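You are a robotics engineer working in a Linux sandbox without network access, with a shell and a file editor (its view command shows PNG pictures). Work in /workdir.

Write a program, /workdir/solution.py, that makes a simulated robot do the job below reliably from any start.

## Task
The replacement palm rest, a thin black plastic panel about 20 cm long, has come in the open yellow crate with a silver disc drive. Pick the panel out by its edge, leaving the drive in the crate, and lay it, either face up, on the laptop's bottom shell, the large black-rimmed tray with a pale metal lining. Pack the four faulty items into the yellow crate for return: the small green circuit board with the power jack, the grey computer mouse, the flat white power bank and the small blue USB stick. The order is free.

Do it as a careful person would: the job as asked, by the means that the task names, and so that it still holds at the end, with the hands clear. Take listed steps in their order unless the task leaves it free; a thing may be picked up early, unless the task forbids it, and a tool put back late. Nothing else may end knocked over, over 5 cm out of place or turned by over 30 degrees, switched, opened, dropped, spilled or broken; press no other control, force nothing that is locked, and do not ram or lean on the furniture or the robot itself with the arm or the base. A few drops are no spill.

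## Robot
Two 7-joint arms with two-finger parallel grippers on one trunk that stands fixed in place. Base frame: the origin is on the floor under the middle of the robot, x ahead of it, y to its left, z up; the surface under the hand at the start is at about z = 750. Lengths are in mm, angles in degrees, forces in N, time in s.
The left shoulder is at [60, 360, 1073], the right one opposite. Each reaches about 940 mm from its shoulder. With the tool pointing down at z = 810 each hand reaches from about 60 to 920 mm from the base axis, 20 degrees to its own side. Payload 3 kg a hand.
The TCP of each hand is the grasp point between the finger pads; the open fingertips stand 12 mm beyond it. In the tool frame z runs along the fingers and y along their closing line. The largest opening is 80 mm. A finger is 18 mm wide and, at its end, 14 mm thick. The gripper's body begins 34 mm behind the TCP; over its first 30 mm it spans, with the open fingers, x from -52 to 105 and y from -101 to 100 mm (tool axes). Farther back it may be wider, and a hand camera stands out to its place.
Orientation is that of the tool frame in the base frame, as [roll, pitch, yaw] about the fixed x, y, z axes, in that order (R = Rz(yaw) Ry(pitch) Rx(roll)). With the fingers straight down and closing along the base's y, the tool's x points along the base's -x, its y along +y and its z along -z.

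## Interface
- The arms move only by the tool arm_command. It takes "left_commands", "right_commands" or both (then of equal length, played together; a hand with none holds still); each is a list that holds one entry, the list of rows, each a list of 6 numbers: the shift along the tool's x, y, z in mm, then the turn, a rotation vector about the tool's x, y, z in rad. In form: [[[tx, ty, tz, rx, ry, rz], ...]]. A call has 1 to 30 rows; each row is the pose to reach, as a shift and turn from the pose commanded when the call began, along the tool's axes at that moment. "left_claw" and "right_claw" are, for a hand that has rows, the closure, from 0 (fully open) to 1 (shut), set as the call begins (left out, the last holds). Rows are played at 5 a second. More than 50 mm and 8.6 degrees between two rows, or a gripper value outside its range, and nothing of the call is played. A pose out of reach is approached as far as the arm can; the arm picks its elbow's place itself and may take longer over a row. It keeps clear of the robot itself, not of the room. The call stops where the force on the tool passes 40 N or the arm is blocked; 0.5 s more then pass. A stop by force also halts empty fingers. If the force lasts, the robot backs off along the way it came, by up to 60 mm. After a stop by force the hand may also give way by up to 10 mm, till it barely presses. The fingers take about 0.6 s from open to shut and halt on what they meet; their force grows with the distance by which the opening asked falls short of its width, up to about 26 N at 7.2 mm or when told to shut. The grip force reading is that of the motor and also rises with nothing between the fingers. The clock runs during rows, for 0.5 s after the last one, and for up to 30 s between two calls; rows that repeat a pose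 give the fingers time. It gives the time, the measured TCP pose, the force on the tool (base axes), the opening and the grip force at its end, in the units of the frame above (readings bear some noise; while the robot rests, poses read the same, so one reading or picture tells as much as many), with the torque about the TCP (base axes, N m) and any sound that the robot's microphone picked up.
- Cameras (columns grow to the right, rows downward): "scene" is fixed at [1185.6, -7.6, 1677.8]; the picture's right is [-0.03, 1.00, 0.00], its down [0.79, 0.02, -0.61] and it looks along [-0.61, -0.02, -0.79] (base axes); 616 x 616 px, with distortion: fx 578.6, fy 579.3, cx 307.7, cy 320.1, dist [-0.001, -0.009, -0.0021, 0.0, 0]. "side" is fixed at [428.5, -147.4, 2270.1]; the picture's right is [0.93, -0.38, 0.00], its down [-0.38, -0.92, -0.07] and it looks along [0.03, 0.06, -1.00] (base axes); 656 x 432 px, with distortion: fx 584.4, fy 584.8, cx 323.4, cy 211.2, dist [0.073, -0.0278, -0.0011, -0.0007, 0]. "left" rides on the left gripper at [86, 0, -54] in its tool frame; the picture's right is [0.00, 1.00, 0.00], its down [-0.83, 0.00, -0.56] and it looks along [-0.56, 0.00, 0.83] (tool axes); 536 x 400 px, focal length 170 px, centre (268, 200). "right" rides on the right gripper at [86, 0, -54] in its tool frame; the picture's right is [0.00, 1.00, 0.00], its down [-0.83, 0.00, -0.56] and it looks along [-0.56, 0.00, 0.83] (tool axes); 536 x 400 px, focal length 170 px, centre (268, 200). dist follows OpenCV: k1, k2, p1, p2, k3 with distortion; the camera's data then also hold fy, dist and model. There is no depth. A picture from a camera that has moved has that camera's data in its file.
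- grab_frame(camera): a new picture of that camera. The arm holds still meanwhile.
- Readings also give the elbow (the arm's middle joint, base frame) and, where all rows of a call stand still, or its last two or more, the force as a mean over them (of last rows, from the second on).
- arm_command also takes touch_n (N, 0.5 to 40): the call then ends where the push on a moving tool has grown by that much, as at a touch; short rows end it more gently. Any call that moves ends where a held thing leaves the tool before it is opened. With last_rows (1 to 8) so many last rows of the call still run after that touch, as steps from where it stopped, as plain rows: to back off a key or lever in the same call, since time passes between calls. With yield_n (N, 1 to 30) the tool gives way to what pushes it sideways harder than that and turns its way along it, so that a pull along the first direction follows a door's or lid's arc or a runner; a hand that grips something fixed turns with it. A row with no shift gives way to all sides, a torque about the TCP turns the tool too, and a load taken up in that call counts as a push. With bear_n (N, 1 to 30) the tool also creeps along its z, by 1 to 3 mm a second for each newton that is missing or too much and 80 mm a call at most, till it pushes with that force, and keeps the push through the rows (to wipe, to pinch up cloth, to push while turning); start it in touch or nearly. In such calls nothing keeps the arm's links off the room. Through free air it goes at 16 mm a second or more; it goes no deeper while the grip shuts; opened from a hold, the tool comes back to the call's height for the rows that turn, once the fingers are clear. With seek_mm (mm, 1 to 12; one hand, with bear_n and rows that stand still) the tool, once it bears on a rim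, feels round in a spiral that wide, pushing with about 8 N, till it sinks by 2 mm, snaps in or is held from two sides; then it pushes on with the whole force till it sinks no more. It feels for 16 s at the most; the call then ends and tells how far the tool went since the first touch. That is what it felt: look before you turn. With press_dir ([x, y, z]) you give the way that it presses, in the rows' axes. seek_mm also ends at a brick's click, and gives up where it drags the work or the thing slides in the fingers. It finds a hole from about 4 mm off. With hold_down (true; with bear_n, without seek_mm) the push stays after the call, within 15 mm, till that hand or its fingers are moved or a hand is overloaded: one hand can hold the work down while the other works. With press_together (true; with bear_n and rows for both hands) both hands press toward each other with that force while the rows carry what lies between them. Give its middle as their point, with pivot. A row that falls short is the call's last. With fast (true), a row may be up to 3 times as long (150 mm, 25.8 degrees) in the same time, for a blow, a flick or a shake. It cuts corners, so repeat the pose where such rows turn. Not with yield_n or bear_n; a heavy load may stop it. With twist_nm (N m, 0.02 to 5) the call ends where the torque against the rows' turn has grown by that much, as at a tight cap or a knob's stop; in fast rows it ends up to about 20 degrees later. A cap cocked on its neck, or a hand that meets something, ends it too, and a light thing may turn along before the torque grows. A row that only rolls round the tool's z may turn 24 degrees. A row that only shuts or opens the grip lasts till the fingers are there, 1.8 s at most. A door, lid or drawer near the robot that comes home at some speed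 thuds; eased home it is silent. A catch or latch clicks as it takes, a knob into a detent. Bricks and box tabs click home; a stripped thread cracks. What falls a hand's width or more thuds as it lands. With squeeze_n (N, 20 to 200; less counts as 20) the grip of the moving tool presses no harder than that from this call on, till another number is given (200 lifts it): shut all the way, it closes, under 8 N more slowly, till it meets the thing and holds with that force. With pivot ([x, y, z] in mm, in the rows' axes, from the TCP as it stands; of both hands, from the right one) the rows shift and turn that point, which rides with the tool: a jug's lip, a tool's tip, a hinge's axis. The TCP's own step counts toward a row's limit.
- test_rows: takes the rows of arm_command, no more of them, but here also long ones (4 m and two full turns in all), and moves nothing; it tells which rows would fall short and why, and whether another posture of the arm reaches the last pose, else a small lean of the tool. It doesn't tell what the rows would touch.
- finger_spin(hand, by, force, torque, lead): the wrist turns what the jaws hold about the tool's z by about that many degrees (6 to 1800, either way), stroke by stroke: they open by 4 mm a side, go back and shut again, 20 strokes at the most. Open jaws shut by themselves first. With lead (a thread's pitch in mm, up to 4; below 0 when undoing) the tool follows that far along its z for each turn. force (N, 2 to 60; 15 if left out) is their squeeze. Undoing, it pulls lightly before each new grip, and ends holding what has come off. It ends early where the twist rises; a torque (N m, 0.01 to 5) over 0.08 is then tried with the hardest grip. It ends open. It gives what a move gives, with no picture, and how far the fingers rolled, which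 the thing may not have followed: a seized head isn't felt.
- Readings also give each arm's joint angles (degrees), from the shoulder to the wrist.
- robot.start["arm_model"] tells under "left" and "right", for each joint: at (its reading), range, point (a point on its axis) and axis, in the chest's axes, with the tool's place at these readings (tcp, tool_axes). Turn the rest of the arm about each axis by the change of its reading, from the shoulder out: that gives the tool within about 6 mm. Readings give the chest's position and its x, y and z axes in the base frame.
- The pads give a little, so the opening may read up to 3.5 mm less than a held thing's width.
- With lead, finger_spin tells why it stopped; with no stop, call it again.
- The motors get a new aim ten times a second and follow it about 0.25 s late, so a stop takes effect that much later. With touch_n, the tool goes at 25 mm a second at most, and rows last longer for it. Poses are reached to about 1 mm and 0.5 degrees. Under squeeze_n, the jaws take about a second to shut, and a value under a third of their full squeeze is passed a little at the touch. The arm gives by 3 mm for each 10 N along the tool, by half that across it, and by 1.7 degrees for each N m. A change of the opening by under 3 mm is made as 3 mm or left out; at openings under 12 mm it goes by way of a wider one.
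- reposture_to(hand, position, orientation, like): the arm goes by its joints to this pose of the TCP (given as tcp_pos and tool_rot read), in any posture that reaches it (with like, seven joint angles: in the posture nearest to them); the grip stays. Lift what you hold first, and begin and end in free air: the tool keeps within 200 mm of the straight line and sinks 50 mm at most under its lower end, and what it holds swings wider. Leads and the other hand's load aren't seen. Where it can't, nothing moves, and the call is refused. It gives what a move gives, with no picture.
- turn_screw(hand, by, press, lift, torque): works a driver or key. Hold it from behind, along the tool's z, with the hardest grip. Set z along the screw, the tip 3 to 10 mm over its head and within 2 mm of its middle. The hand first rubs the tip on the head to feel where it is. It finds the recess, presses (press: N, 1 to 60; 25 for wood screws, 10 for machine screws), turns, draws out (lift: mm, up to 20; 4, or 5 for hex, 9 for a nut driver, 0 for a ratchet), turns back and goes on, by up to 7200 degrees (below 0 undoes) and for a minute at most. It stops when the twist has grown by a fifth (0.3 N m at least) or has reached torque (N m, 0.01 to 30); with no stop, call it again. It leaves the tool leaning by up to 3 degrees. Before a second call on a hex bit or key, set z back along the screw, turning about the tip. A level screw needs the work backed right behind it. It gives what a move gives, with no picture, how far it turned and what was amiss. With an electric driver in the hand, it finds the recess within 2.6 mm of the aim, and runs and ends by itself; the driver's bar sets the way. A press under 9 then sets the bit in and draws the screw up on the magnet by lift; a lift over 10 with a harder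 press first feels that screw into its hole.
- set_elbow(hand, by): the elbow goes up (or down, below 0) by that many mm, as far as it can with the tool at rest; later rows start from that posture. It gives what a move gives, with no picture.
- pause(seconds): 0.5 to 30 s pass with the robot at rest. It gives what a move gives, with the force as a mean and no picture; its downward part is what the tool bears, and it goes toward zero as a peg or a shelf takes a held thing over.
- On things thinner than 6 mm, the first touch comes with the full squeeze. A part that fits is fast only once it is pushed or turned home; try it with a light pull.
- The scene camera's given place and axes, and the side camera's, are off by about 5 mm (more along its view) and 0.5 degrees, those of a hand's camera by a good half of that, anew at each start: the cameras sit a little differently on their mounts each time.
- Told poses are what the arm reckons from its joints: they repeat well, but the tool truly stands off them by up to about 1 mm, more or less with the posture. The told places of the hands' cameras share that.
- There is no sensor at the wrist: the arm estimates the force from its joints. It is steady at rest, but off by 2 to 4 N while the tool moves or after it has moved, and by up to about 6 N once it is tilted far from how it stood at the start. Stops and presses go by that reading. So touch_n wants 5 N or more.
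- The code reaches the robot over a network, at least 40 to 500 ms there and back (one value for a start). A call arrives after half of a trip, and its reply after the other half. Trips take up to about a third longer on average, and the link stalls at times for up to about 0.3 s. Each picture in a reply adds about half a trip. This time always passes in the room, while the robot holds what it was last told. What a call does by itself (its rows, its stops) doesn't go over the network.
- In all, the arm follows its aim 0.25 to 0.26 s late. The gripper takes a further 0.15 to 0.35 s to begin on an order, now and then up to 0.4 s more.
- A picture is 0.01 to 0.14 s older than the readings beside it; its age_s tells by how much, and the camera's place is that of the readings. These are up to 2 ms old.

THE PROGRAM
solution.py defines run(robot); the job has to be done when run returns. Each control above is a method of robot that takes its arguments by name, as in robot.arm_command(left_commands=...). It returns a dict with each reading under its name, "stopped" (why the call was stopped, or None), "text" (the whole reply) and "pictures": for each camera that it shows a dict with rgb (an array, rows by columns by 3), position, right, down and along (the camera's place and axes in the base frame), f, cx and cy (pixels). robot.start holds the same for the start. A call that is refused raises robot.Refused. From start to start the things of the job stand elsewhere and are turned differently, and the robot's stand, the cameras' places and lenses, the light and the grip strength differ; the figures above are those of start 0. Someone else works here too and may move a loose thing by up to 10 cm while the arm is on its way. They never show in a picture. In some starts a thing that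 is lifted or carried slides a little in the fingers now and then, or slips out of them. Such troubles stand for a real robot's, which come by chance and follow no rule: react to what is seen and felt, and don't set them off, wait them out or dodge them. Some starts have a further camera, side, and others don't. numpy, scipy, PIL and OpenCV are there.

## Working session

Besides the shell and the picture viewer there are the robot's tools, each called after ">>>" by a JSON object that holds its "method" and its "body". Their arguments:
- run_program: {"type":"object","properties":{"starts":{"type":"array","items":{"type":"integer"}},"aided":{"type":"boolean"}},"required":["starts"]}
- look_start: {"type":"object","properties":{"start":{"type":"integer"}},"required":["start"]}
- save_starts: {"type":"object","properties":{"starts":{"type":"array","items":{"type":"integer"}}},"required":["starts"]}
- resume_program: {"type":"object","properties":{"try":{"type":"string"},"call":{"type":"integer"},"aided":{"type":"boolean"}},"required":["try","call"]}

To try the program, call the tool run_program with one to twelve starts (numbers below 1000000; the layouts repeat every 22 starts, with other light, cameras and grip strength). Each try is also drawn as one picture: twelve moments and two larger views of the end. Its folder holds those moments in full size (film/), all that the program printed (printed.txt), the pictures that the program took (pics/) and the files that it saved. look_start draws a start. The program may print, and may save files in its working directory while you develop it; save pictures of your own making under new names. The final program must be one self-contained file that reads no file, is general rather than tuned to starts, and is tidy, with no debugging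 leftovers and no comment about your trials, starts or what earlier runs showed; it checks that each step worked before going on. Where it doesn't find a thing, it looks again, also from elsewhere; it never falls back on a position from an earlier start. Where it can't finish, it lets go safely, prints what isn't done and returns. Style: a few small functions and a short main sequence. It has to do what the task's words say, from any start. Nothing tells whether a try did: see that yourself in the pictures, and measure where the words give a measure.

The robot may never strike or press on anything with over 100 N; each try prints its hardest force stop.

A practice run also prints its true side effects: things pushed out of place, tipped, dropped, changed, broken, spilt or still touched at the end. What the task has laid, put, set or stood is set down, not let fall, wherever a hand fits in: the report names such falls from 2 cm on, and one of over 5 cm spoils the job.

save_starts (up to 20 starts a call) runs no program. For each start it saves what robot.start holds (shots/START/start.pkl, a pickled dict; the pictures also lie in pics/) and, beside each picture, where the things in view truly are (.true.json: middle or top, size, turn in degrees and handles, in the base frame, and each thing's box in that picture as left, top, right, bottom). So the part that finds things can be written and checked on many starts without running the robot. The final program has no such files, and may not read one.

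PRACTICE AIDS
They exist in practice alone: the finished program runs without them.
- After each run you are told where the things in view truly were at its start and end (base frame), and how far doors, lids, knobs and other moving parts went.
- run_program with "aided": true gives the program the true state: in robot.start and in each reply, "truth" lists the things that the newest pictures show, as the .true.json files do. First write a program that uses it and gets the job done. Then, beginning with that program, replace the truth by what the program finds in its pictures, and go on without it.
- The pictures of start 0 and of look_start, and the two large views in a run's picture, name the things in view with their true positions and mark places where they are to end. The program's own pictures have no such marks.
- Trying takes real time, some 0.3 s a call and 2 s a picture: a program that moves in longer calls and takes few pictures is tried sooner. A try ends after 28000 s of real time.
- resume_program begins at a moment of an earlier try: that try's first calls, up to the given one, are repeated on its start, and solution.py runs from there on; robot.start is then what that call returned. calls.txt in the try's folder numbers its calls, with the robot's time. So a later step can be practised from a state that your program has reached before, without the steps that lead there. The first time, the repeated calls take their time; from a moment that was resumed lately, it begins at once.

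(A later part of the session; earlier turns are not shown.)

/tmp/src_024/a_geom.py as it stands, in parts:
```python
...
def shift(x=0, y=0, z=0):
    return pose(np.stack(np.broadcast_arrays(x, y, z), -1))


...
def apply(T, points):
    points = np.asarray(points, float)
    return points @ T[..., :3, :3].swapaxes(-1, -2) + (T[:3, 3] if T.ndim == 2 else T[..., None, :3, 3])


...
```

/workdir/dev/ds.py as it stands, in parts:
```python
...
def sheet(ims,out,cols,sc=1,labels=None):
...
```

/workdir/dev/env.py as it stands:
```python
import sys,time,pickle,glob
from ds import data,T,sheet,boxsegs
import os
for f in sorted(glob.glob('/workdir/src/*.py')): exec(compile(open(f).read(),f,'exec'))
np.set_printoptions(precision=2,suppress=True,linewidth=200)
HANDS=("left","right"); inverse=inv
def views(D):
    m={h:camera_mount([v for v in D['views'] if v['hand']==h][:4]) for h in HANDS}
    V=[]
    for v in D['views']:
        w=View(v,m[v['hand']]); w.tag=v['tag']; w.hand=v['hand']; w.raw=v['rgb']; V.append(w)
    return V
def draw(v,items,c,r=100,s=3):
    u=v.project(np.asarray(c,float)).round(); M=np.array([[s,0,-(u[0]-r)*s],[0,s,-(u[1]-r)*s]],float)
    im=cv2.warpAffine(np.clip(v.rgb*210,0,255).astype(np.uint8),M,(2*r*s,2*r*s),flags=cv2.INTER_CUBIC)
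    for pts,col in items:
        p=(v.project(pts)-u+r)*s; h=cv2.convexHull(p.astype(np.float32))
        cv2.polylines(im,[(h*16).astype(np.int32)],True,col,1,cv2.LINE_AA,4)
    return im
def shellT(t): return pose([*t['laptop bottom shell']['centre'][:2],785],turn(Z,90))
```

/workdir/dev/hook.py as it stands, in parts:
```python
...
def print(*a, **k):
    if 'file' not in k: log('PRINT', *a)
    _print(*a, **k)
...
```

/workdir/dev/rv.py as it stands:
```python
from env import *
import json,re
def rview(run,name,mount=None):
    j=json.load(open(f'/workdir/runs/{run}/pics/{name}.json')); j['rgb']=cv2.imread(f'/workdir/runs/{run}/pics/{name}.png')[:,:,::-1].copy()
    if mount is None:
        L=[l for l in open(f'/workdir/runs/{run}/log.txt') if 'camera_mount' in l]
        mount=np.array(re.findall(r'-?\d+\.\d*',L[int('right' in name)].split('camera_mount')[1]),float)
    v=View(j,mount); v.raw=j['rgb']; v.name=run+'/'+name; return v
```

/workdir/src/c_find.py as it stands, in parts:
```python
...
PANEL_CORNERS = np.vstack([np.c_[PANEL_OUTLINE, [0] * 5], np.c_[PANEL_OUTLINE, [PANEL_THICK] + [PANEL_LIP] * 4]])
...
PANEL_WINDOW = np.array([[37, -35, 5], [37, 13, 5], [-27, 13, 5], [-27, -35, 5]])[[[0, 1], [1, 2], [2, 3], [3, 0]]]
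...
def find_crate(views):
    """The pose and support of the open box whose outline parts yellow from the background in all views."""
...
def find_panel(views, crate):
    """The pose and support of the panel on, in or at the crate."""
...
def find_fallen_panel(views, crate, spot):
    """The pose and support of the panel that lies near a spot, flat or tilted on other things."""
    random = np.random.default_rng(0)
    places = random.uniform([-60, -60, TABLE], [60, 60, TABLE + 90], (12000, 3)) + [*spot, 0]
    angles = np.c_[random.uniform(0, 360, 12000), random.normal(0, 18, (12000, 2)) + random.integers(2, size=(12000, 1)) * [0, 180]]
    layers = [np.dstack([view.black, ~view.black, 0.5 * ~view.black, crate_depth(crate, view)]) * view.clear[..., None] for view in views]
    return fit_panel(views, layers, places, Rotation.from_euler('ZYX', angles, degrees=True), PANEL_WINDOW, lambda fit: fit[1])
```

>>> {"method": "run_program", "body": {"starts": [51,48,49,54], "aided": true}}

```text
start 51: the program ran to its end; ended at 181 s after 84 calls; force stops 0; side effects: none; picture: runs/025_start51/film.png
truly, at the start (base frame, mm): palm rest middle [310.0, -50.0, 881.0], turned -180.0 degrees; laptop bottom shell middle [681.0, -17.0, 775.0], turned 90.0 degrees; power bank middle [296.0, 521.0, 757.0], turned -162.0 degrees; parts bin middle [298.0, -131.0, 812.0], turned -2.0 degrees; power jack board middle [411.0, 189.0, 757.0], turned -165.0 degrees; computer mouse middle [337.0, -522.0, 769.0], turned -149.0 degrees; usb stick middle [366.0, 271.0, 754.0], turned 40.0 degrees; soldering iron cord middle [682.0, -277.0, 777.0]; laptop display middle [696.0, -31.0, 758.0], turned 90.0 degrees; disc drive middle [306.0, -58.0, 890.0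], turned -173.0 degrees; disc drive tray middle [302.0, -69.0, 889.0], slid to 0.0 (shut 0.0, open 95.0); display hinge rail middle [741.0, -215.0, 754.0], turned 177.0 degrees; white aerial wire middle [808.0, -90.0, 762.0]; copper braid coil middle [793.0, -233.0, 752.0], turned 90.0 degrees; grey aerial wire middle [841.0, -96.0, 769.0]; tweezers leg middle [502.0, 253.0, 754.0], turned to -0.0 degrees (shut 0.0, open 6.0)
truly, at the end (base frame, mm): palm rest middle [688.0, -14.0, 786.0], turned -90.0 degrees; laptop bottom shell middle [681.0, -16.0, 775.0], turned 90.0 degrees; power bank middle [296.0, 521.0, 757.0], turned -162.0 degrees; parts bin middle [291.0, -131.0, 812.0], turned -3.0 degrees; power jack board middle [411.0, 189.0, 757.0], turned -165.0 degrees; computer mouse middle [337.0, -522.0, 769.0], turned -149.0 degrees; usb stick middle [366.0, 271.0, 754.0], turned 40.0 degrees; disc drive middle [288.0, -142.0, 760.0], turned 177.0 degrees; disc drive tray middle [283.0, -152.0, 759.0], slid to 0.0 (shut 0.0, open 95.0)
truly, parts that move: disc drive tray slides from 0 (shut) to 95 (open) mm: 0 at the start, 0 to 0 on the way, 0 at the end; tweezers leg turns from 0 (shut) to 6 (open) degrees: -0 at the start, -0 to -0 on the way, -0 at the end; bit case lid turns from 0 (shut) to 180 (open) degrees: 180 at the start, 180 to 180 on the way, 180 at the end; bench socket switch turns from -14 (shut) to 14 (open) degrees: -14 at the start, -14 to -14 on the way, -14 at the end; fan rotor turns from 0 (shut) to 360 (open) degrees: 0 at the start, 0 to 0 on the way, 0 at the end; hinge leaf turns from 0 (shut) to 175 (open) degrees: -0 at the start, -0 to -0 on the way, -0 at the end
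Setback: dropped on purpose
laid True
sim 180 s, real 227 s

start 48: the program ran to its end; ended at 202 s after 84 calls; force stops 0; side effects: none; picture: runs/025_start48/film.png
truly, at the start (base frame, mm): palm rest middle [360.0, -50.0, 881.0], turned 180.0 degrees; laptop bottom shell middle [731.0, -17.0, 775.0], turned 90.0 degrees; power bank middle [305.0, 483.0, 757.0], turned 167.0 degrees; parts bin middle [440.0, -77.0, 812.0], turned -163.0 degrees; power jack board middle [407.0, 142.0, 757.0], turned 132.0 degrees; computer mouse middle [375.0, -288.0, 769.0], turned -5.0 degrees; usb stick middle [352.0, 243.0, 754.0], turned -1.0 degrees; tweezers leg middle [552.0, 253.0, 754.0], turned to -0.0 degrees (shut 0.0, open 6.0); tweezers middle [558.0, 256.0, 754.0], turned 90.0 degrees; steel parts dish middle [630.0, 300.0, 759.0], turned 86.0 degrees; disc drive middle [356.0, -58.0, 890.0], turned -173.0 degrees; disc drive tray middle [352.0, -69.0, 889.0], slid to 0.0 (shut 0.0, open 95.0); small plastic cup middle [600.0, 480.0, 772.0], turned 90.0 degrees; soldering iron cord middle [732.0, -277.0, 777.0]; foam swab middle [618.0, 534.0, 753.0], turned 1.0 degrees; modem card middle [778.0, 265.0, 754.0], turned 78.0 degrees
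truly, at the end (base frame, mm): palm rest middle [723.0, -12.0, 785.0], turned -180.0 degrees; laptop bottom shell middle [733.0, -15.0, 775.0], turned 90.0 degrees; power bank middle [305.0, 483.0, 757.0], turned 167.0 degrees; parts bin middle [433.0, -78.0, 812.0], turned -162.0 degrees; power jack board middle [407.0, 142.0, 757.0], turned 132.0 degrees; computer mouse middle [375.0, -288.0, 769.0], turned -5.0 degrees; usb stick middle [352.0, 243.0, 754.0], turned -1.0 degrees; disc drive tray middle [419.0, -62.0, 759.0], slid to 0.0 (shut 0.0, open 95.0); disc drive middle [431.0, -63.0, 760.0], turned 108.0 degrees; laptop display middle [746.0, -31.0, 758.0], turned 90.0 degrees; tweezers middle [558.0, 256.0, 754.0], turned 90.0 degrees; tweezers leg middle [552.0, 253.0, 754.0], turned to -0.0 degrees (shut 0.0, open 6.0); soldering iron cord middle [732.0, -277.0, 777.0]
truly, parts that move: tweezers leg turns from 0 (shut) to 6 (open) degrees: -0 at the start, -0 to -0 on the way, -0 at the end; disc drive tray slides from 0 (shut) to 95 (open) mm: 0 at the start, 0 to 0 on the way, 0 at the end; bit case lid turns from 0 (shut) to 180 (open) degrees: 180 at the start, 180 to 180 on the way, 180 at the end; bench socket switch turns from -14 (shut) to 14 (open) degrees: -14 at the start, -14 to -14 on the way, -14 at the end; fan rotor turns from 0 (shut) to 360 (open) degrees: 0 at the start, 0 to 0 on the way, 0 at the end; hinge leaf turns from 0 (shut) to 175 (open) degrees: -0 at the start, -0 to -0 on the way, -0 at the end
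Setback: dropped on purpose
laid True
sim 202 s, real 255 s

start 49: the program ran to its end; ended at 206 s after 86 calls; force stops 0; side effects: none; picture: runs/025_start49/film.png
truly, at the start (base frame, mm): palm rest middle [360.0, -50.0, 881.0], turned -180.0 degrees; laptop bottom shell middle [731.0, -17.0, 775.0], turned 90.0 degrees; power bank middle [375.0, 356.0, 758.0], turned 112.0 degrees; parts bin middle [406.0, -104.0, 812.0], turned 35.0 degrees; power jack board middle [295.0, 130.0, 757.0], turned 120.0 degrees; computer mouse middle [489.0, -402.0, 769.0], turned 143.0 degrees; usb stick middle [380.0, 269.0, 754.0], turned 168.0 degrees; disc drive middle [356.0, -58.0, 890.0], turned -173.0 degrees; disc drive tray middle [352.0, -69.0, 889.0], slid to 0.0 (shut 0.0, open 95.0); tweezers middle [558.0, 256.0, 754.0], turned 90.0 degrees; tweezers leg middle [552.0, 253.0, 754.0], turned to -0.0 degrees (shut 0.0, open 6.0); soldering iron cord middle [732.0, -277.0, 777.0]; steel parts dish middle [630.0, 300.0, 759.0], turned 86.0 degrees
truly, at the end (base frame, mm): palm rest middle [734.0, -11.0, 788.0], turned -179.0 degrees; laptop bottom shell middle [732.0, -15.0, 775.0], turned 90.0 degrees; power bank middle [375.0, 356.0, 758.0], turned 112.0 degrees; parts bin middle [401.0, -108.0, 812.0], turned 34.0 degrees; power jack board middle [295.0, 130.0, 757.0], turned 120.0 degrees; computer mouse middle [489.0, -402.0, 769.0], turned 143.0 degrees; usb stick middle [380.0, 269.0, 754.0], turned 168.0 degrees; disc drive middle [408.0, -120.0, 760.0], turned -146.0 degrees; disc drive tray middle [409.0, -132.0, 759.0], slid to 0.0 (shut 0.0, open 95.0); laptop display middle [746.0, -31.0, 758.0], turned 90.0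 degrees; soldering iron cord middle [732.0, -277.0, 777.0]; soldering iron plug middle [615.0, -470.0, 807.0], turned 90.0 degrees
truly, parts that move: disc drive tray slides from 0 (shut) to 95 (open) mm: 0 at the start, 0 to 0 on the way, 0 at the end; tweezers leg turns from 0 (shut) to 6 (open) degrees: -0 at the start, -0 to -0 on the way, -0 at the end; bit case lid turns from 0 (shut) to 180 (open) degrees: 180 at the start, 180 to 180 on the way, 180 at the end; bench socket switch turns from -14 (shut) to 14 (open) degrees: -14 at the start, -14 to -14 on the way, -14 at the end; fan rotor turns from 0 (shut) to 360 (open) degrees: 0 at the start, 0 to 0 on the way, 0 at the end
Setback: dropped on purpose
laid True
sim 205 s, real 257 s

start 54: the program ran to its end; ended at 661 s after 294 calls; force stops 0; side effects: palm rest was dropped, not set down; palm rest was let fall 19 cm into its place; picture: runs/025_start54/film.png
truly, at the start (base frame, mm): palm rest middle [468.0, -41.0, 839.0], turned -164.0 degrees; laptop bottom shell middle [831.0, -17.0, 775.0], turned 90.0 degrees; power bank middle [478.0, 343.0, 758.0], turned 97.0 degrees; parts bin middle [548.0, 52.0, 812.0], turned -178.0 degrees; power jack board middle [403.0, 183.0, 757.0], turned 170.0 degrees; computer mouse middle [469.0, -404.0, 769.0], turned -47.0 degrees; usb stick middle [503.0, 220.0, 754.0], turned 63.0 degrees; tweezers leg middle [652.0, 253.0, 754.0], turned to -0.0 degrees (shut 0.0, open 6.0); tweezers middle [658.0, 256.0, 754.0], turned 90.0 degrees; disc drive tray middle [397.0, -92.0, 755.0], slid to 0.0 (shut 0.0, open 95.0); disc drive middle [398.0, -80.0, 756.0], turned -162.0 degrees; small plastic cup middle [700.0, 480.0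, 772.0], turned 90.0 degrees; steel parts dish middle [730.0, 300.0, 759.0], turned 86.0 degrees; foam swab middle [718.0, 534.0, 753.0], turned 1.0 degrees
truly, at the end (base frame, mm): palm rest middle [714.0, 48.0, 832.0], turned -92.0 degrees; laptop bottom shell middle [831.0, -17.0, 775.0], turned 90.0 degrees; power bank middle [478.0, 343.0, 758.0], turned 97.0 degrees; parts bin middle [553.0, 52.0, 812.0], turned -176.0 degrees; power jack board middle [403.0, 183.0, 757.0], turned 170.0 degrees; computer mouse middle [469.0, -404.0, 769.0], turned -47.0 degrees; usb stick middle [503.0, 220.0, 754.0], turned 63.0 degrees; disc drive middle [398.0, -80.0, 756.0], turned -162.0 degrees; tweezers middle [658.0, 256.0, 754.0], turned 90.0 degrees; tweezers leg middle [652.0, 253.0, 754.0], turned to -0.0 degrees (shut 0.0, open 6.0); disc drive tray middle [397.0, -92.0, 755.0], slid to 0.0 (shut 0.0, open 95.0); steel parts dish middle [730.0, 300.0, 759.0], turned 86.0 degrees; laptop display middle [846.0, -31.0, 758.0], turned 90.0 degrees; laptop speaker middle [883.0, 224.0, 756.0], turned 105.0 degrees; modem card middle [878.0, 265.0, 754.0], turned 78.0 degrees
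truly, parts that move: tweezers leg turns from 0 (shut) to 6 (open) degrees: -0 at the start, -0 to -0 on the way, -0 at the end; disc drive tray slides from 0 (shut) to 95 (open) mm: 0 at the start, 0 to 0 on the way, 0 at the end; bit case lid turns from 0 (shut) to 180 (open) degrees: 180 at the start, 180 to 180 on the way, 180 at the end; fan rotor turns from 0 (shut) to 360 (open) degrees: 0 at the start, 0 to 0 on the way, 0 at the end; bench socket switch turns from -14 (shut) to 14 (open) degrees: -14 at the start, -14 to -14 on the way, -14 at the end; board holder jaw slides from 0 (shut) to 60 (open) mm: -0 at the start, -0 to -0 on the way, -0 at the end; multimeter dial turns from 0 (shut) to 120 (open) degrees: 0 at the start, 0 to 0 on the way, 0 at the end; disc drive eject button slides from 0 (shut) to 2 (open) mm: -0 at the start, -0 to -0 on the way, -0 at the end
Setback: the panel is not to be seen
Setback: dropped on purpose
Setback: no arm can get there
Setback: no arm can get there
Setback: no arm can get there
Setback: no arm can get there
Setback: no arm can get there
Setback: no arm can get there
laid False
The drive is not seen lying in the crate; it is left where it is.
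sim 661 s, real 817 s
```

```bash
cd /workdir; for s in 51 48 49; do echo "== $s"; dev/lg 025_start$s | grep -e DROP -e find_fa -e find_flat -e 'truth moved' -e PRINT -e take_panel | cut -c1-170; done; echo; dev/lg 025_start54 | grep -v -e ' arm ' -e ' rep ' -e 'best_ways (25' | cut -c1-170 | head -70
```

```text
== 51
 90.5 111 #42 truth moved palm rest [310, -50, 882] -> [324, -131, 876] 178.0 16
 90.5 111 #42 truth moved disc drive [306, -58, 890] -> [317, -139, 883] -175.0 16
 95.2 121 #43 truth moved palm rest [324, -131, 876] -> [310, -131, 840] 178.0 61
 95.2 121 #43 truth moved parts bin [298, -131, 812] -> [291, -131, 812] -3.0 0
 95.2 121 #43 truth moved disc drive [317, -139, 883] -> [267, -141, 807] 177.0 50
 99.8 131 #44 truth moved disc drive [267, -141, 807] -> [288, -142, 760] 177.0 0
 99.8 131 #44 take_panel (([77.5, 75. ]), ([-1., 0.]))
 103.6 136 #46 DROPPING ('travel', 0.45) ([466, -84, 1023], 124, 64)
 106.1 139 #47 truth moved palm rest [466, -84, 1023] -> [540, -78, 786] 158.0 14
 107.9 141 #48 DROPPED ([540, -78, 786], 158, 14) ([288, -142, 760], 177, 0)
 107.9 141 #48 PRINT Setback: dropped on purpose
 118.9 153 #52 find_flat_panel (([543., -91., 750., 69.]), 0.53, ([540, -78, 786], 158, 14), 'pic', 13)
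 121.1 156 #54 find_flat_panel (([550., -84., 779., 69.]), 0.6, ([540, -78, 786], 158, 14), 'pic', 14)
 129.1 166 #60 find_fallen_panel (([539.1, -78.5, 784.8, 5.6, -14.3, -22.1]), (77.9), ([540, -78, 786], 158, 14), 'pic', 17)
 145.6 185 #65 truth moved palm rest [538, -78, 785] -> [591, -57, 894] -143.0 7
 149.4 190 #66 truth moved palm rest [591, -57, 894] -> [687, -14, 807] -90.0 1
 151.1 192 #67 truth moved palm rest [687, -14, 807] -> [687, -14, 791] -90.0 2
 154.4 197 #69 truth moved palm rest [688, -14, 790] -> [688, -14, 786] -90.0 2
 161.6 206 #74 find_flat_panel (([699., -7., 779., 3.]), 0.82, ([688, -14, 786], -90, 2), 'pic', 18)
 161.6 206 #74 PRINT laid True
== 48
 102.7 133 #42 truth moved disc drive [356, -58, 890] -> [426, -32, 959] 156.0 1
 107.8 141 #43 truth moved palm rest [434, -28, 950] -> [481, -30, 889] 116.0 13
 107.8 141 #43 truth moved disc drive [426, -32, 959] -> [471, -31, 896] 123.0 13
 112.9 150 #44 truth moved palm rest [481, -30, 889] -> [448, -55, 848] 107.0 58
 112.9 150 #44 truth moved parts bin [440, -77, 812] -> [435, -78, 812] -162.0 0
 112.9 150 #44 truth moved disc drive [471, -31, 896] -> [408, -71, 811] 108.0 52
 117.9 158 #45 truth moved disc drive [408, -71, 811] -> [432, -63, 760] 108.0 0
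 117.9 158 #45 take_panel (([ 0. , 90.3]), ([-0., -1.]))
 121.2 163 #47 DROPPING ('travel', 0.6) ([604, -42, 1030], 146, 54)
 124.0 166 #48 truth moved palm rest [604, -42, 1030] -> [632, 10, 791] 159.0 3
 126.0 168 #49 DROPPED ([632, 10, 791], 159, 3) ([431, -63, 760], 108, 0)
 126.0 168 #49 PRINT Setback: dropped on purpose
 128.3 171 #51 find_flat_panel (([637., 1., 779., 72.]), 0.8, ([632, 10, 791], 159, 3), 'pic', 13)
 137.4 183 #57 find_fallen_panel (([642.1, 6.7, 788.6, -1.1, 9.8, -20.9]), (57.6), ([632, 10, 791], 159, 3), 'pic', 16)
 160.2 208 #64 truth moved palm rest [633, 11, 791] -> [724, -14, 806] 180.0 7
 162.1 212 #65 truth moved palm rest [724, -14, 806] -> [723, -13, 787] -180.0 0
 165.4 216 #67 truth moved palm rest [724, -14, 787] -> [723, -12, 785] -180.0 2
 181.5 235 #73 find_flat_panel (([730., -20., 779., 90.]), 0.8, ([723, -12, 785], -180, 2), 'pic', 17)
 181.5 235 #73 PRINT laid True
== 49
 94.3 112 #41 truth moved palm rest [360, -50, 882] -> [426, -89, 884] -144.0 11
 94.3 112 #41 truth moved disc drive [356, -58, 890] -> [426, -99, 892] -137.0 11
 99.7 124 #42 truth moved palm rest [426, -89, 884] -> [409, -101, 838] -144.0 58
 99.7 124 #42 truth moved parts bin [406, -104, 812] -> [402, -108, 812] 34.0 0
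 99.7 124 #42 truth moved disc drive [426, -99, 892] -> [387, -134, 809] -146.0 53
 105.1 134 #43 truth moved disc drive [387, -134, 809] -> [408, -120, 760] -146.0 0
 105.1 134 #43 take_panel (([77.5, 75. ]), ([-1., 0.]))
 108.1 140 #45 DROPPING ('travel', 0.4) ([558, -67, 1036], -114, 65)
 111.0 144 #46 truth moved palm rest [558, -67, 1036] -> [542, 90, 779] -74.0 10
 113.1 146 #47 DROPPED ([542, 90, 779], -74, 10) ([408, -120, 760], -146, 0)
 113.1 146 #47 PRINT Setback: dropped on purpose
 115.6 149 #49 find_flat_panel (([550., 104., 750., 18.]), 0.6, ([542, 90, 779], -74, 10), 'pic', 13)
 119.7 155 #52 find_flat_panel (([545., 99., 779., 15.]), 0.62, ([542, 90, 779], -74, 10), 'pic', 14)
 129.3 167 #58 find_fallen_panel (([543.4, 88.8, 774. , -11.9, 2.5, 105.1]), (62.9), ([542, 90, 779], -74, 10), 'pic', 17)
 155.1 191 #65 truth moved palm rest [541, 89, 778] -> [624, 49, 895] -131.0 4
 159.2 198 #66 truth moved palm rest [624, 49, 895] -> [733, -12, 811] -179.0 2
 161.2 201 #67 truth moved palm rest [733, -12, 811] -> [734, -12, 789] -179.0 2
 182.7 229 #75 find_flat_panel (([748., -19., 750., 93.]), 0.71, ([734, -11, 788], -179, 2), 'pic', 18)
 182.7 229 #75 PRINT laid True

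 12.4 16 #9 camera_mount [ 4.2 2.6 -3.5 0. 0. -0.1]
 27.0 34 #18 camera_mount [-1.5 -0.2 -1.1 0. 0. 0.2]
 27.0 34 #18 find_crate (([ 545.9, 53.6, 750. , 0. , 0. , -178.4]), (25.0), ([548, 52, 812], -178, 0))
 27.0 35 #18 find_shape ('shell', ([821., -14., 750., 90.]), 0.68, ([831, -17, 775], 90, 0), 'pic', 6)
 27.0 36 #18 find_shape ('USB stick', ([498., 214., 750., 63.]), 0.68, ([503, 220, 754], 63, 0), 'pic', 6)
 27.0 37 #18 find_shape ('circuit board', ([401.2, 183.2, 750. , 170. ]), 0.77, ([403, 183, 757], 170, 0), 'pic', 6)
 27.0 38 #18 find_shape ('power bank', ([475. , 342.1, 750. , 7. ]), 0.88, ([478, 343, 758], 97, 0), 'pic', 6)
 27.0 38 #18 find_shape ('mouse', ([ 467.3, -405.7, 750. , 43. ]), 0.7, ([469, -404, 769], -47, 0), 'pic', 6)
 27.0 39 #18 find_shape ('drive', ([ 396.8, -80.6, 750. , -162.4]), 0.72, ([398, -80, 756], -162, 0), 'pic', 6)
 59.0 74 #34 find_crate (([ 545.9, 52.5, 750. , 0. , 0. , -178.7]), (35.7), ([548, 52, 812], -178, 0))
 59.0 75 #34 find_panel (([731.9, 29.3, 844.2, -22.7, -84. , 21.7]), (26.5), ([468, -41, 839], -164, 84))
 76.0 97 #40 find_panel (([732.1, 44.3, 841.3, -3.1, -85.2, 2.7]), (28.6), ([468, -41, 839], -164, 84))
 79.7 102 #42 find_flat_panel (([912., -67., 750., 96.]), 0.08, ([468, -41, 839], -164, 84), 'pic', 15)
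 83.0 106 #45 find_flat_panel (([ 867., -149., 750., 0.]), 0.07, ([468, -41, 839], -164, 84), 'pic', 16)
 93.6 118 #49 find_flat_panel (([783., 79., 779., 0.]), 0.01, ([468, -41, 839], -164, 84), 'pic', 17)
 104.9 130 #53 find_flat_panel (([220., -26., 779., 87.]), 0.18, ([468, -41, 839], -164, 84), 'pic', 18)
 115.3 141 #57 find_flat_panel (([220., 193., 779., 84.]), 0.18, ([468, -41, 839], -164, 84), 'pic', 19)
 124.6 151 #61 find_flat_panel (([ 876., -470., 750., 90.]), 0.04, ([468, -41, 839], -164, 84), 'pic', 20)
 134.1 160 #65 find_flat_panel (([504., 613., 750., 0.]), 0.02, ([468, -41, 839], -164, 84), 'pic', 21)
 143.6 170 #69 find_flat_panel (([ 220., -296., 750., 0.]), 0.17, ([468, -41, 839], -164, 84), 'pic', 22)
 151.1 179 #73 find_flat_panel (([220., 385., 779., 165.]), 0.17, ([468, -41, 839], -164, 84), 'pic', 23)
 151.1 179 #73 PRINT Setback: the panel is not to be seen
 183.5 214 #91 find_crate (([ 546.1, 52.6, 750. , 0. , 0. , -178.7]), (36.7), ([548, 52, 812], -178, 0))
 183.5 216 #91 find_panel (([469.7, -40.6, 835.2, 176.7, -83.5, 19.6]), (20.7), ([468, -41, 839], -164, 84))
 200.3 238 #97 find_panel (([468.8, -40.4, 837. , -0.3, -84.8, 16.2]), (29.4), ([468, -41, 839], -164, 84))
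 200.3 239 #97 find_shape ('drive', ([456.3, -6.5, 834.2, 105.2]), 0.03, ([398, -80, 756], -162, 0), 'pic', 31)
 200.3 239 #97 best_ways (392, 34, ((1.7), 0.3, 'left', False))
 223.2 264 #104 INHAND palm rest [-0.1 -2.5 76. ] tilt 84
 227.1 272 #105 truth moved parts bin [548, 52, 812] -> [553, 52, 812] -176.0 0
 227.1 272 #105 take_panel (([77.5, 0. ]), ([-1., 0.]))
 227.1 272 #105 best_ways (48, 8, ((13.4), 3.8, 'left', False))
 230.1 278 #107 DROPPING ('travel', 0.5) ([629, -38, 1034], -114, 65)
 232.8 281 #108 truth moved palm rest [629, -38, 1034] -> [714, 48, 832] -92.0 31
 234.7 283 #109 DROPPED ([714, 48, 832], -92, 31) ([398, -80, 756], -162, 0)
 234.7 283 #109 PRINT Setback: dropped on purpose
 246.9 296 #113 find_flat_panel (([732., 68., 750., 90.]), 0.49, ([714, 48, 832], -92, 31), 'pic', 32)
 260.2 310 #117 find_flat_panel (([748., 42., 750., 90.]), 0.39, ([714, 48, 832], -92, 31), 'pic', 33)
 271.8 325 #121 find_flat_panel (([ 864., -149., 750., 0.]), 0.08, ([714, 48, 832], -92, 31), 'pic', 34)
 300.6 362 #139 find_crate (([ 551.6, 53. , 750. , 0. , 0. , -176.3]), (38.3), ([553, 52, 812], -176, 0))
 300.6 364 #139 find_panel (([713. , 47.7, 829.6, 31.3, 3. , 88.6]), (44.7), ([714, 48, 832], -92, 31))
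 322.6 393 #147 find_panel (([712.5, 46.8, 830.7, 31.2, 3.6, 88.4]), (49.3), ([714, 48, 832], -92, 31))
 322.6 393 #147 find_shape ('drive', ([687.4, 21.7, 850. , 96.9]), 0.12, ([398, -80, 756], -162, 0), 'pic', 42)
 322.6 393 #147 best_ways (12, 0, [])
 322.6 394 #147 best_ways (0, 0, [])
 335.4 409 #151 find_flat_panel (([732., 65., 750., 90.]), 0.47, ([714, 48, 832], -92, 31), 'pic', 43)
 348.1 425 #155 find_flat_panel (([745., 42., 750., 90.]), 0.39, ([714, 48, 832], -92, 31), 'pic', 44)
 360.1 440 #159 find_flat_panel (([ 867., -149., 750., 0.]), 0.06, ([714, 48, 832], -92, 31), 'pic', 45)
 390.4 476 #176 find_crate (([ 551.5, 52.6, 750. , 0. , 0. , -176.2]), (36.6), ([553, 52, 812], -176, 0))
 390.4 478 #176 find_panel (([713.2, 47.9, 828.5, 31.4, 2.3, 88.9]), (42.7), ([714, 48, 832], -92, 31))
 411.7 507 #184 find_panel (([712.5, 56. , 829.2, 31.4, 2.6, 88. ]), (41.9), ([714, 48, 832], -92, 31))
 411.7 507 #184 find_shape ('drive', ([687.1, 20.7, 848.5, 95.7]), 0.11, ([398, -80, 756], -162, 0), 'pic', 53)
 411.7 507 #184 best_ways (12, 0, [])
 411.7 508 #184 best_ways (0, 0, [])
 424.2 520 #188 find_flat_panel (([729., 65., 750., 90.]), 0.46, ([714, 48, 832], -92, 31), 'pic', 54)
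 436.6 535 #192 find_flat_panel (([727., 39., 750., 93.]), 0.55, ([714, 48, 832], -92, 31), 'pic', 55)
 445.4 549 #198 find_fallen_panel (([712.2, 47.2, 829.3, 30.9, 3.9, 88.3]), (65.0), ([714, 48, 832], -92, 31), 'pic', 58)
 445.4 549 #198 best_ways (12, 0, [])
 445.4 550 #198 best_ways (0, 0, [])
 459.4 563 #202 find_flat_panel (([732., 65., 750., 90.]), 0.47, ([714, 48, 832], -92, 31), 'pic', 59)
 471.4 576 #206 find_flat_panel (([745., 42., 750., 90.]), 0.39, ([714, 48, 832], -92, 31), 'pic', 60)
 482.7 592 #210 find_flat_panel (([ 861., -152., 750., 0.]), 0.07, ([714, 48, 832], -92, 31), 'pic', 61)
 511.4 627 #227 find_crate (([ 551.6, 52.5, 750. , 0. , 0. , -176.2]), (35.6), ([553, 52, 812], -176, 0))
 511.4 630 #227 find_panel (([713.6, 48.7, 828.2, 31.3, 1.6, 89.4]), (41.8), ([714, 48, 832], -92, 31))
 534.7 661 #235 find_panel (([712.5, 56.3, 829.8, 31.3, 2.6, 87.9]), (41.8), ([714, 48, 832], -92, 31))
 534.7 661 #235 find_shape ('drive', ([686.2, 26.1, 849.4, 87.1]), 0.12, ([398, -80, 756], -162, 0), 'pic', 69)
 534.7 662 #235 best_ways (12, 0, [])
 534.7 662 #235 best_ways (0, 0, [])
 547.5 673 #239 find_flat_panel (([741., 92., 750., 78.]), 0.44, ([714, 48, 832], -92, 31), 'pic', 70)
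 559.2 685 #243 find_flat_panel (([742., 39., 750., 90.]), 0.43, ([714, 48, 832], -92, 31), 'pic', 71)
 568.5 696 #249 find_fallen_panel (([712. , 46.1, 830.3, 31.1, 2.7, 88.2]), (63.5), ([714, 48, 832], -92, 31), 'pic', 74)
```

View /workdir/runs/025_start54/film.png

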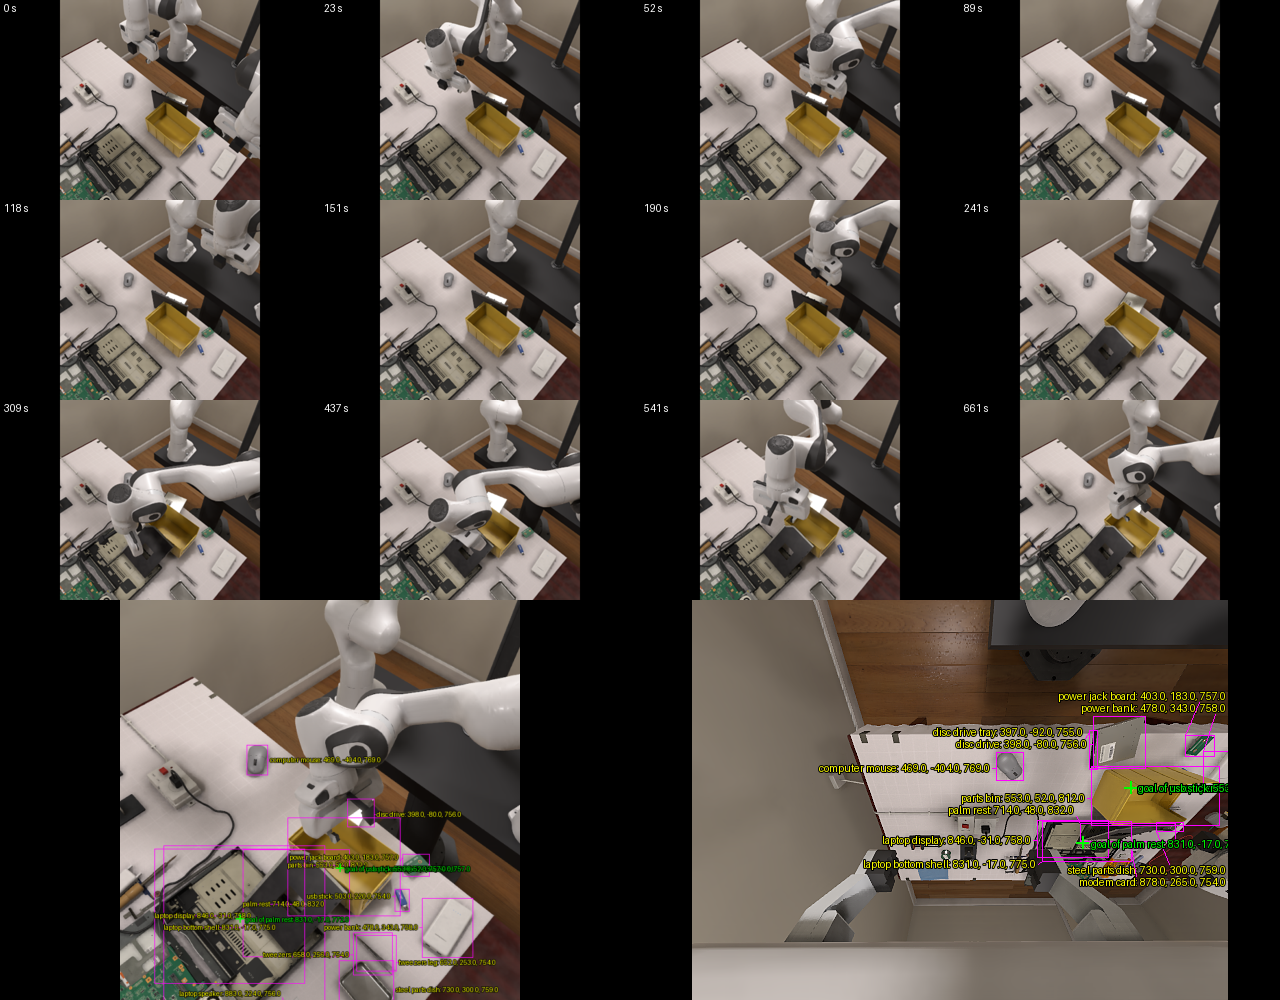

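```bash
cd /workdir; cat dev/t6.py; cat dev/ds.py | head -40; for s in 48 49 51 54; do ls runs/025_start$s/pics/*.png | xargs -n1 basename | sed -n '4,80p' | grep -v scene | grep -v side | tr '\n' ' '; echo; done
```

```text
from env import *
R={}
for s in (map(int,sys.argv[1:]) if sys.argv[1:] else range(44,66)):
    D=data(s); t=T(D); V=[v for v in views(D) if v.tag in('c1','c2','c3')]
    t0=time.time(); C=find_crate(V); t1=time.time(); P=find_panel(V,C); t2=time.time()
    c=t['parts bin']; e=C[:2,3]-c['centre'][:2]; ey=(np.degrees(np.arctan2(C[1,0],C[0,0]))-c['yaw']+180)%360-180
    p=t['palm rest']; pe=apply(P,[0,0,6.5])-p['centre']; z=apply(P,PANEL_CORNERS)[:,2]
    print(s%22,np.r_[e,ey].round(1),np.array(find_crate.info),'|',pe.round(1),'tilt %.1f/%d'%(np.degrees(np.arccos(P[2,2])),p['tilt']),'yaw %.1f'%np.degrees(np.arctan2(P[1,0],P[0,0])),(np.r_[z.min(),z.max()]-p['foot_top_z']).round(1),'%.2f'%find_panel.info[0],*find_panel.info[1:],'%.1f %.1f'%(t1-t0,t2-t1))
    R[s]=C,P
pickle.dump(R,open('fits.pkl','wb'))
import pickle,glob,numpy as np,cv2
def data(s):
    f=glob.glob(f'/workdir/runs/01[56]_start{s}/data.pkl')[0]
    return pickle.load(open(f,'rb'))
def sheet(ims,out,cols,sc=1,labels=None):
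    o=[]
    for i,im in enumerate(ims):
        im=np.ascontiguousarray(im)
        if im.ndim==2: im=cv2.cvtColor(np.clip(im,0,255).astype(np.uint8),cv2.COLOR_GRAY2RGB)
        im=np.clip(im,0,255).astype(np.uint8)
        if sc!=1: im=cv2.resize(im,None,fx=sc,fy=sc,interpolation=cv2.INTER_CUBIC if sc>1 else cv2.INTER_AREA)
        im=im.copy()
        if labels: cv2.putText(im,str(labels[i]),(4,14),0,0.5,(255,0,0),1)
        o.append(im)
    H=max(i.shape[0] for i in o);W=max(i.shape[1] for i in o)
    o=[cv2.copyMakeBorder(i,0,H-i.shape[0],0,W-i.shape[1],0) for i in o]
    while len(o)%cols: o.append(o[0]*0)
    cv2.imwrite('/workdir/v/'+out+'.png',np.vstack([np.hstack(o[i:i+cols]) for i in range(0,len(o),cols)])[:,:,::-1])
from vis import proj
from lib0 import *
def T(D): 
    t={x['name']:x for x in D['start']['truth']}
    for v in D['views']:
        for k,x in v['truth'].items(): t.setdefault(k,x)
    return t
def crop(v,c,r=90,s=4):
    u=proj(v,c).round().astype(int); M=np.array([[s,0,-(u[0]-r)*s+(s-1)/2],[0,s,-(u[1]-r)*s+(s-1)/2]],float)
    im=cv2.warpAffine(v['rgb'],M,(2*r*s,2*r*s),flags=cv2.INTER_CUBIC)
    w=dict(v); w.update(f=v['f']*s,cx=(v['cx']-u[0]+r)*s,cy=(v['cy']-u[1]+r)*s,rgb=im); return w
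def wire(w,segs,col=(0,255,255)):
    for a,b in segs:
        p=proj(w,np.array([a,b]))-0.5
        if np.isfinite(p).all(): cv2.line(w['rgb'],tuple((p[0]*16).astype(int).tolist()),tuple((p[1]*16).astype(int).tolist()),col,1,cv2.LINE_AA,4)
def boxsegs(lo,hi):
    import itertools
    P=list(itertools.product(*zip(lo,hi))); return np.array([(a,b) for a in P for b in P if a<b and sum(x!=y for x,y in zip(a,b))==1],float)
006_left.png 009_left.png 012_left.png 018_right.png 020_right.png 024_right.png 027_right.png 030_right.png 033_right.png 038_left.png 042_left.png 045_left.png 068_left.png 070_left.png 073_left.png 075_left.png 096_left.png 101_right.png 104_right.png 106_right.png 108_right.png 
005_left.png 007_left.png 011_left.png 016_right.png 019_right.png 022_right.png 026_right.png 029_right.png 032_right.png 038_left.png 041_left.png 044_left.png 066_left.png 070_left.png 072_left.png 075_left.png 077_left.png 099_left.png 104_right.png 107_right.png 110_right.png 112_right.png 
005_left.png 007_left.png 011_left.png 016_right.png 019_right.png 022_right.png 025_right.png 028_right.png 031_right.png 037_left.png 040_left.png 043_left.png 068_left.png 071_left.png 073_left.png 075_left.png 078_left.png 095_left.png 100_right.png 103_right.png 105_right.png 107_right.png 
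005_left.png 007_left.png 011_left.png 016_right.png 019_right.png 022_right.png 025_right.png 028_right.png 031_right.png 036_left.png 040_left.png 043_left.png 046_left.png 051_right.png 054_right.png 058_right.png 063_left.png 069_right.png 074_left.png 080_right.png 085_left.png 090_right.png 094_left.png 100_right.png 103_right.png 105_right.png 110_left.png 114_left.png 116_left.png 119_left.png 124_right.png 143_right.png 148_left.png 153_right.png 156_right.png 159_right.png 161_right.png 167_left.png 170_left.png 172_left.png 175_left.png 181_right.png 186_right.png 191_left.png 195_right.png 198_right.png 202_right.png 204_right.png 208_left.png 212_left.png 214_left.png 216_left.png 223_right.png 227_right.png 232_left.png 234_left.png 236_left.png 238_left.png 242_right.png 247_left.png 251_right.png 255_right.png 258_right.png 260_right.png 264_left.png 267_left.png 270_left.png 272_left.png 278_right.png 283_right.png 287_left.png 289_left.png 291_left.png 293_left.png 298_right.png 301_right.png 
```

```bash
cd /workdir/dev; cat > t19.py <<'E'
from rv import *
V=[rview('025_start54',n) for n in ('025_right','028_right','031_right','036_left','040_left','043_left')]
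cr,_=find_crate(V); P,sup=find_panel(V,cr); print(P[:3,3],sup)
W=[rview('025_start54',n) for n in ('100_right','103_right','105_right','110_left','114_left','116_left','119_left','124_right')]
Q,sup=find_panel(W,cr); print(Q[:3,3],sup)
ims=[]
for v in V:
    ims.append(draw(v,[(apply(P,PANEL_CORNERS),(255,0,0)),(apply(Q,PANEL_CORNERS),(0,255,0))],apply(cr,[0,0,100]),r=130,s=2))
sheet(ims,'a',3)
V=[rview('025_start48',n) for n in ('070_left','073_left','075_left')]
P,sup=find_fallen_panel(V,cr@shift(500),(637,1)); print(apply(P,6.5*Z),sup,[v.eye for v in V])
sheet([draw(v,[(apply(P,PANEL_CORNERS),(255,0,0)),(apply(P,PANEL_WINDOW[:,0]),(0,255,0))],P[:3,3],r=100,s=3) for v in V],'b',3)
E
python3 t19.py
```

```text
[714.81  34.55 847.85] 21.73561686277346
[475.03 -38.62 836.36] 29.543119623956677
[642.14   6.65 788.59] 57.73589703369404 [array([ 586.08,    3.89, 1072.79]), array([ 560.56,  117.73, 1051.36]), array([ 556.55, -113.55, 1052.95])]
```

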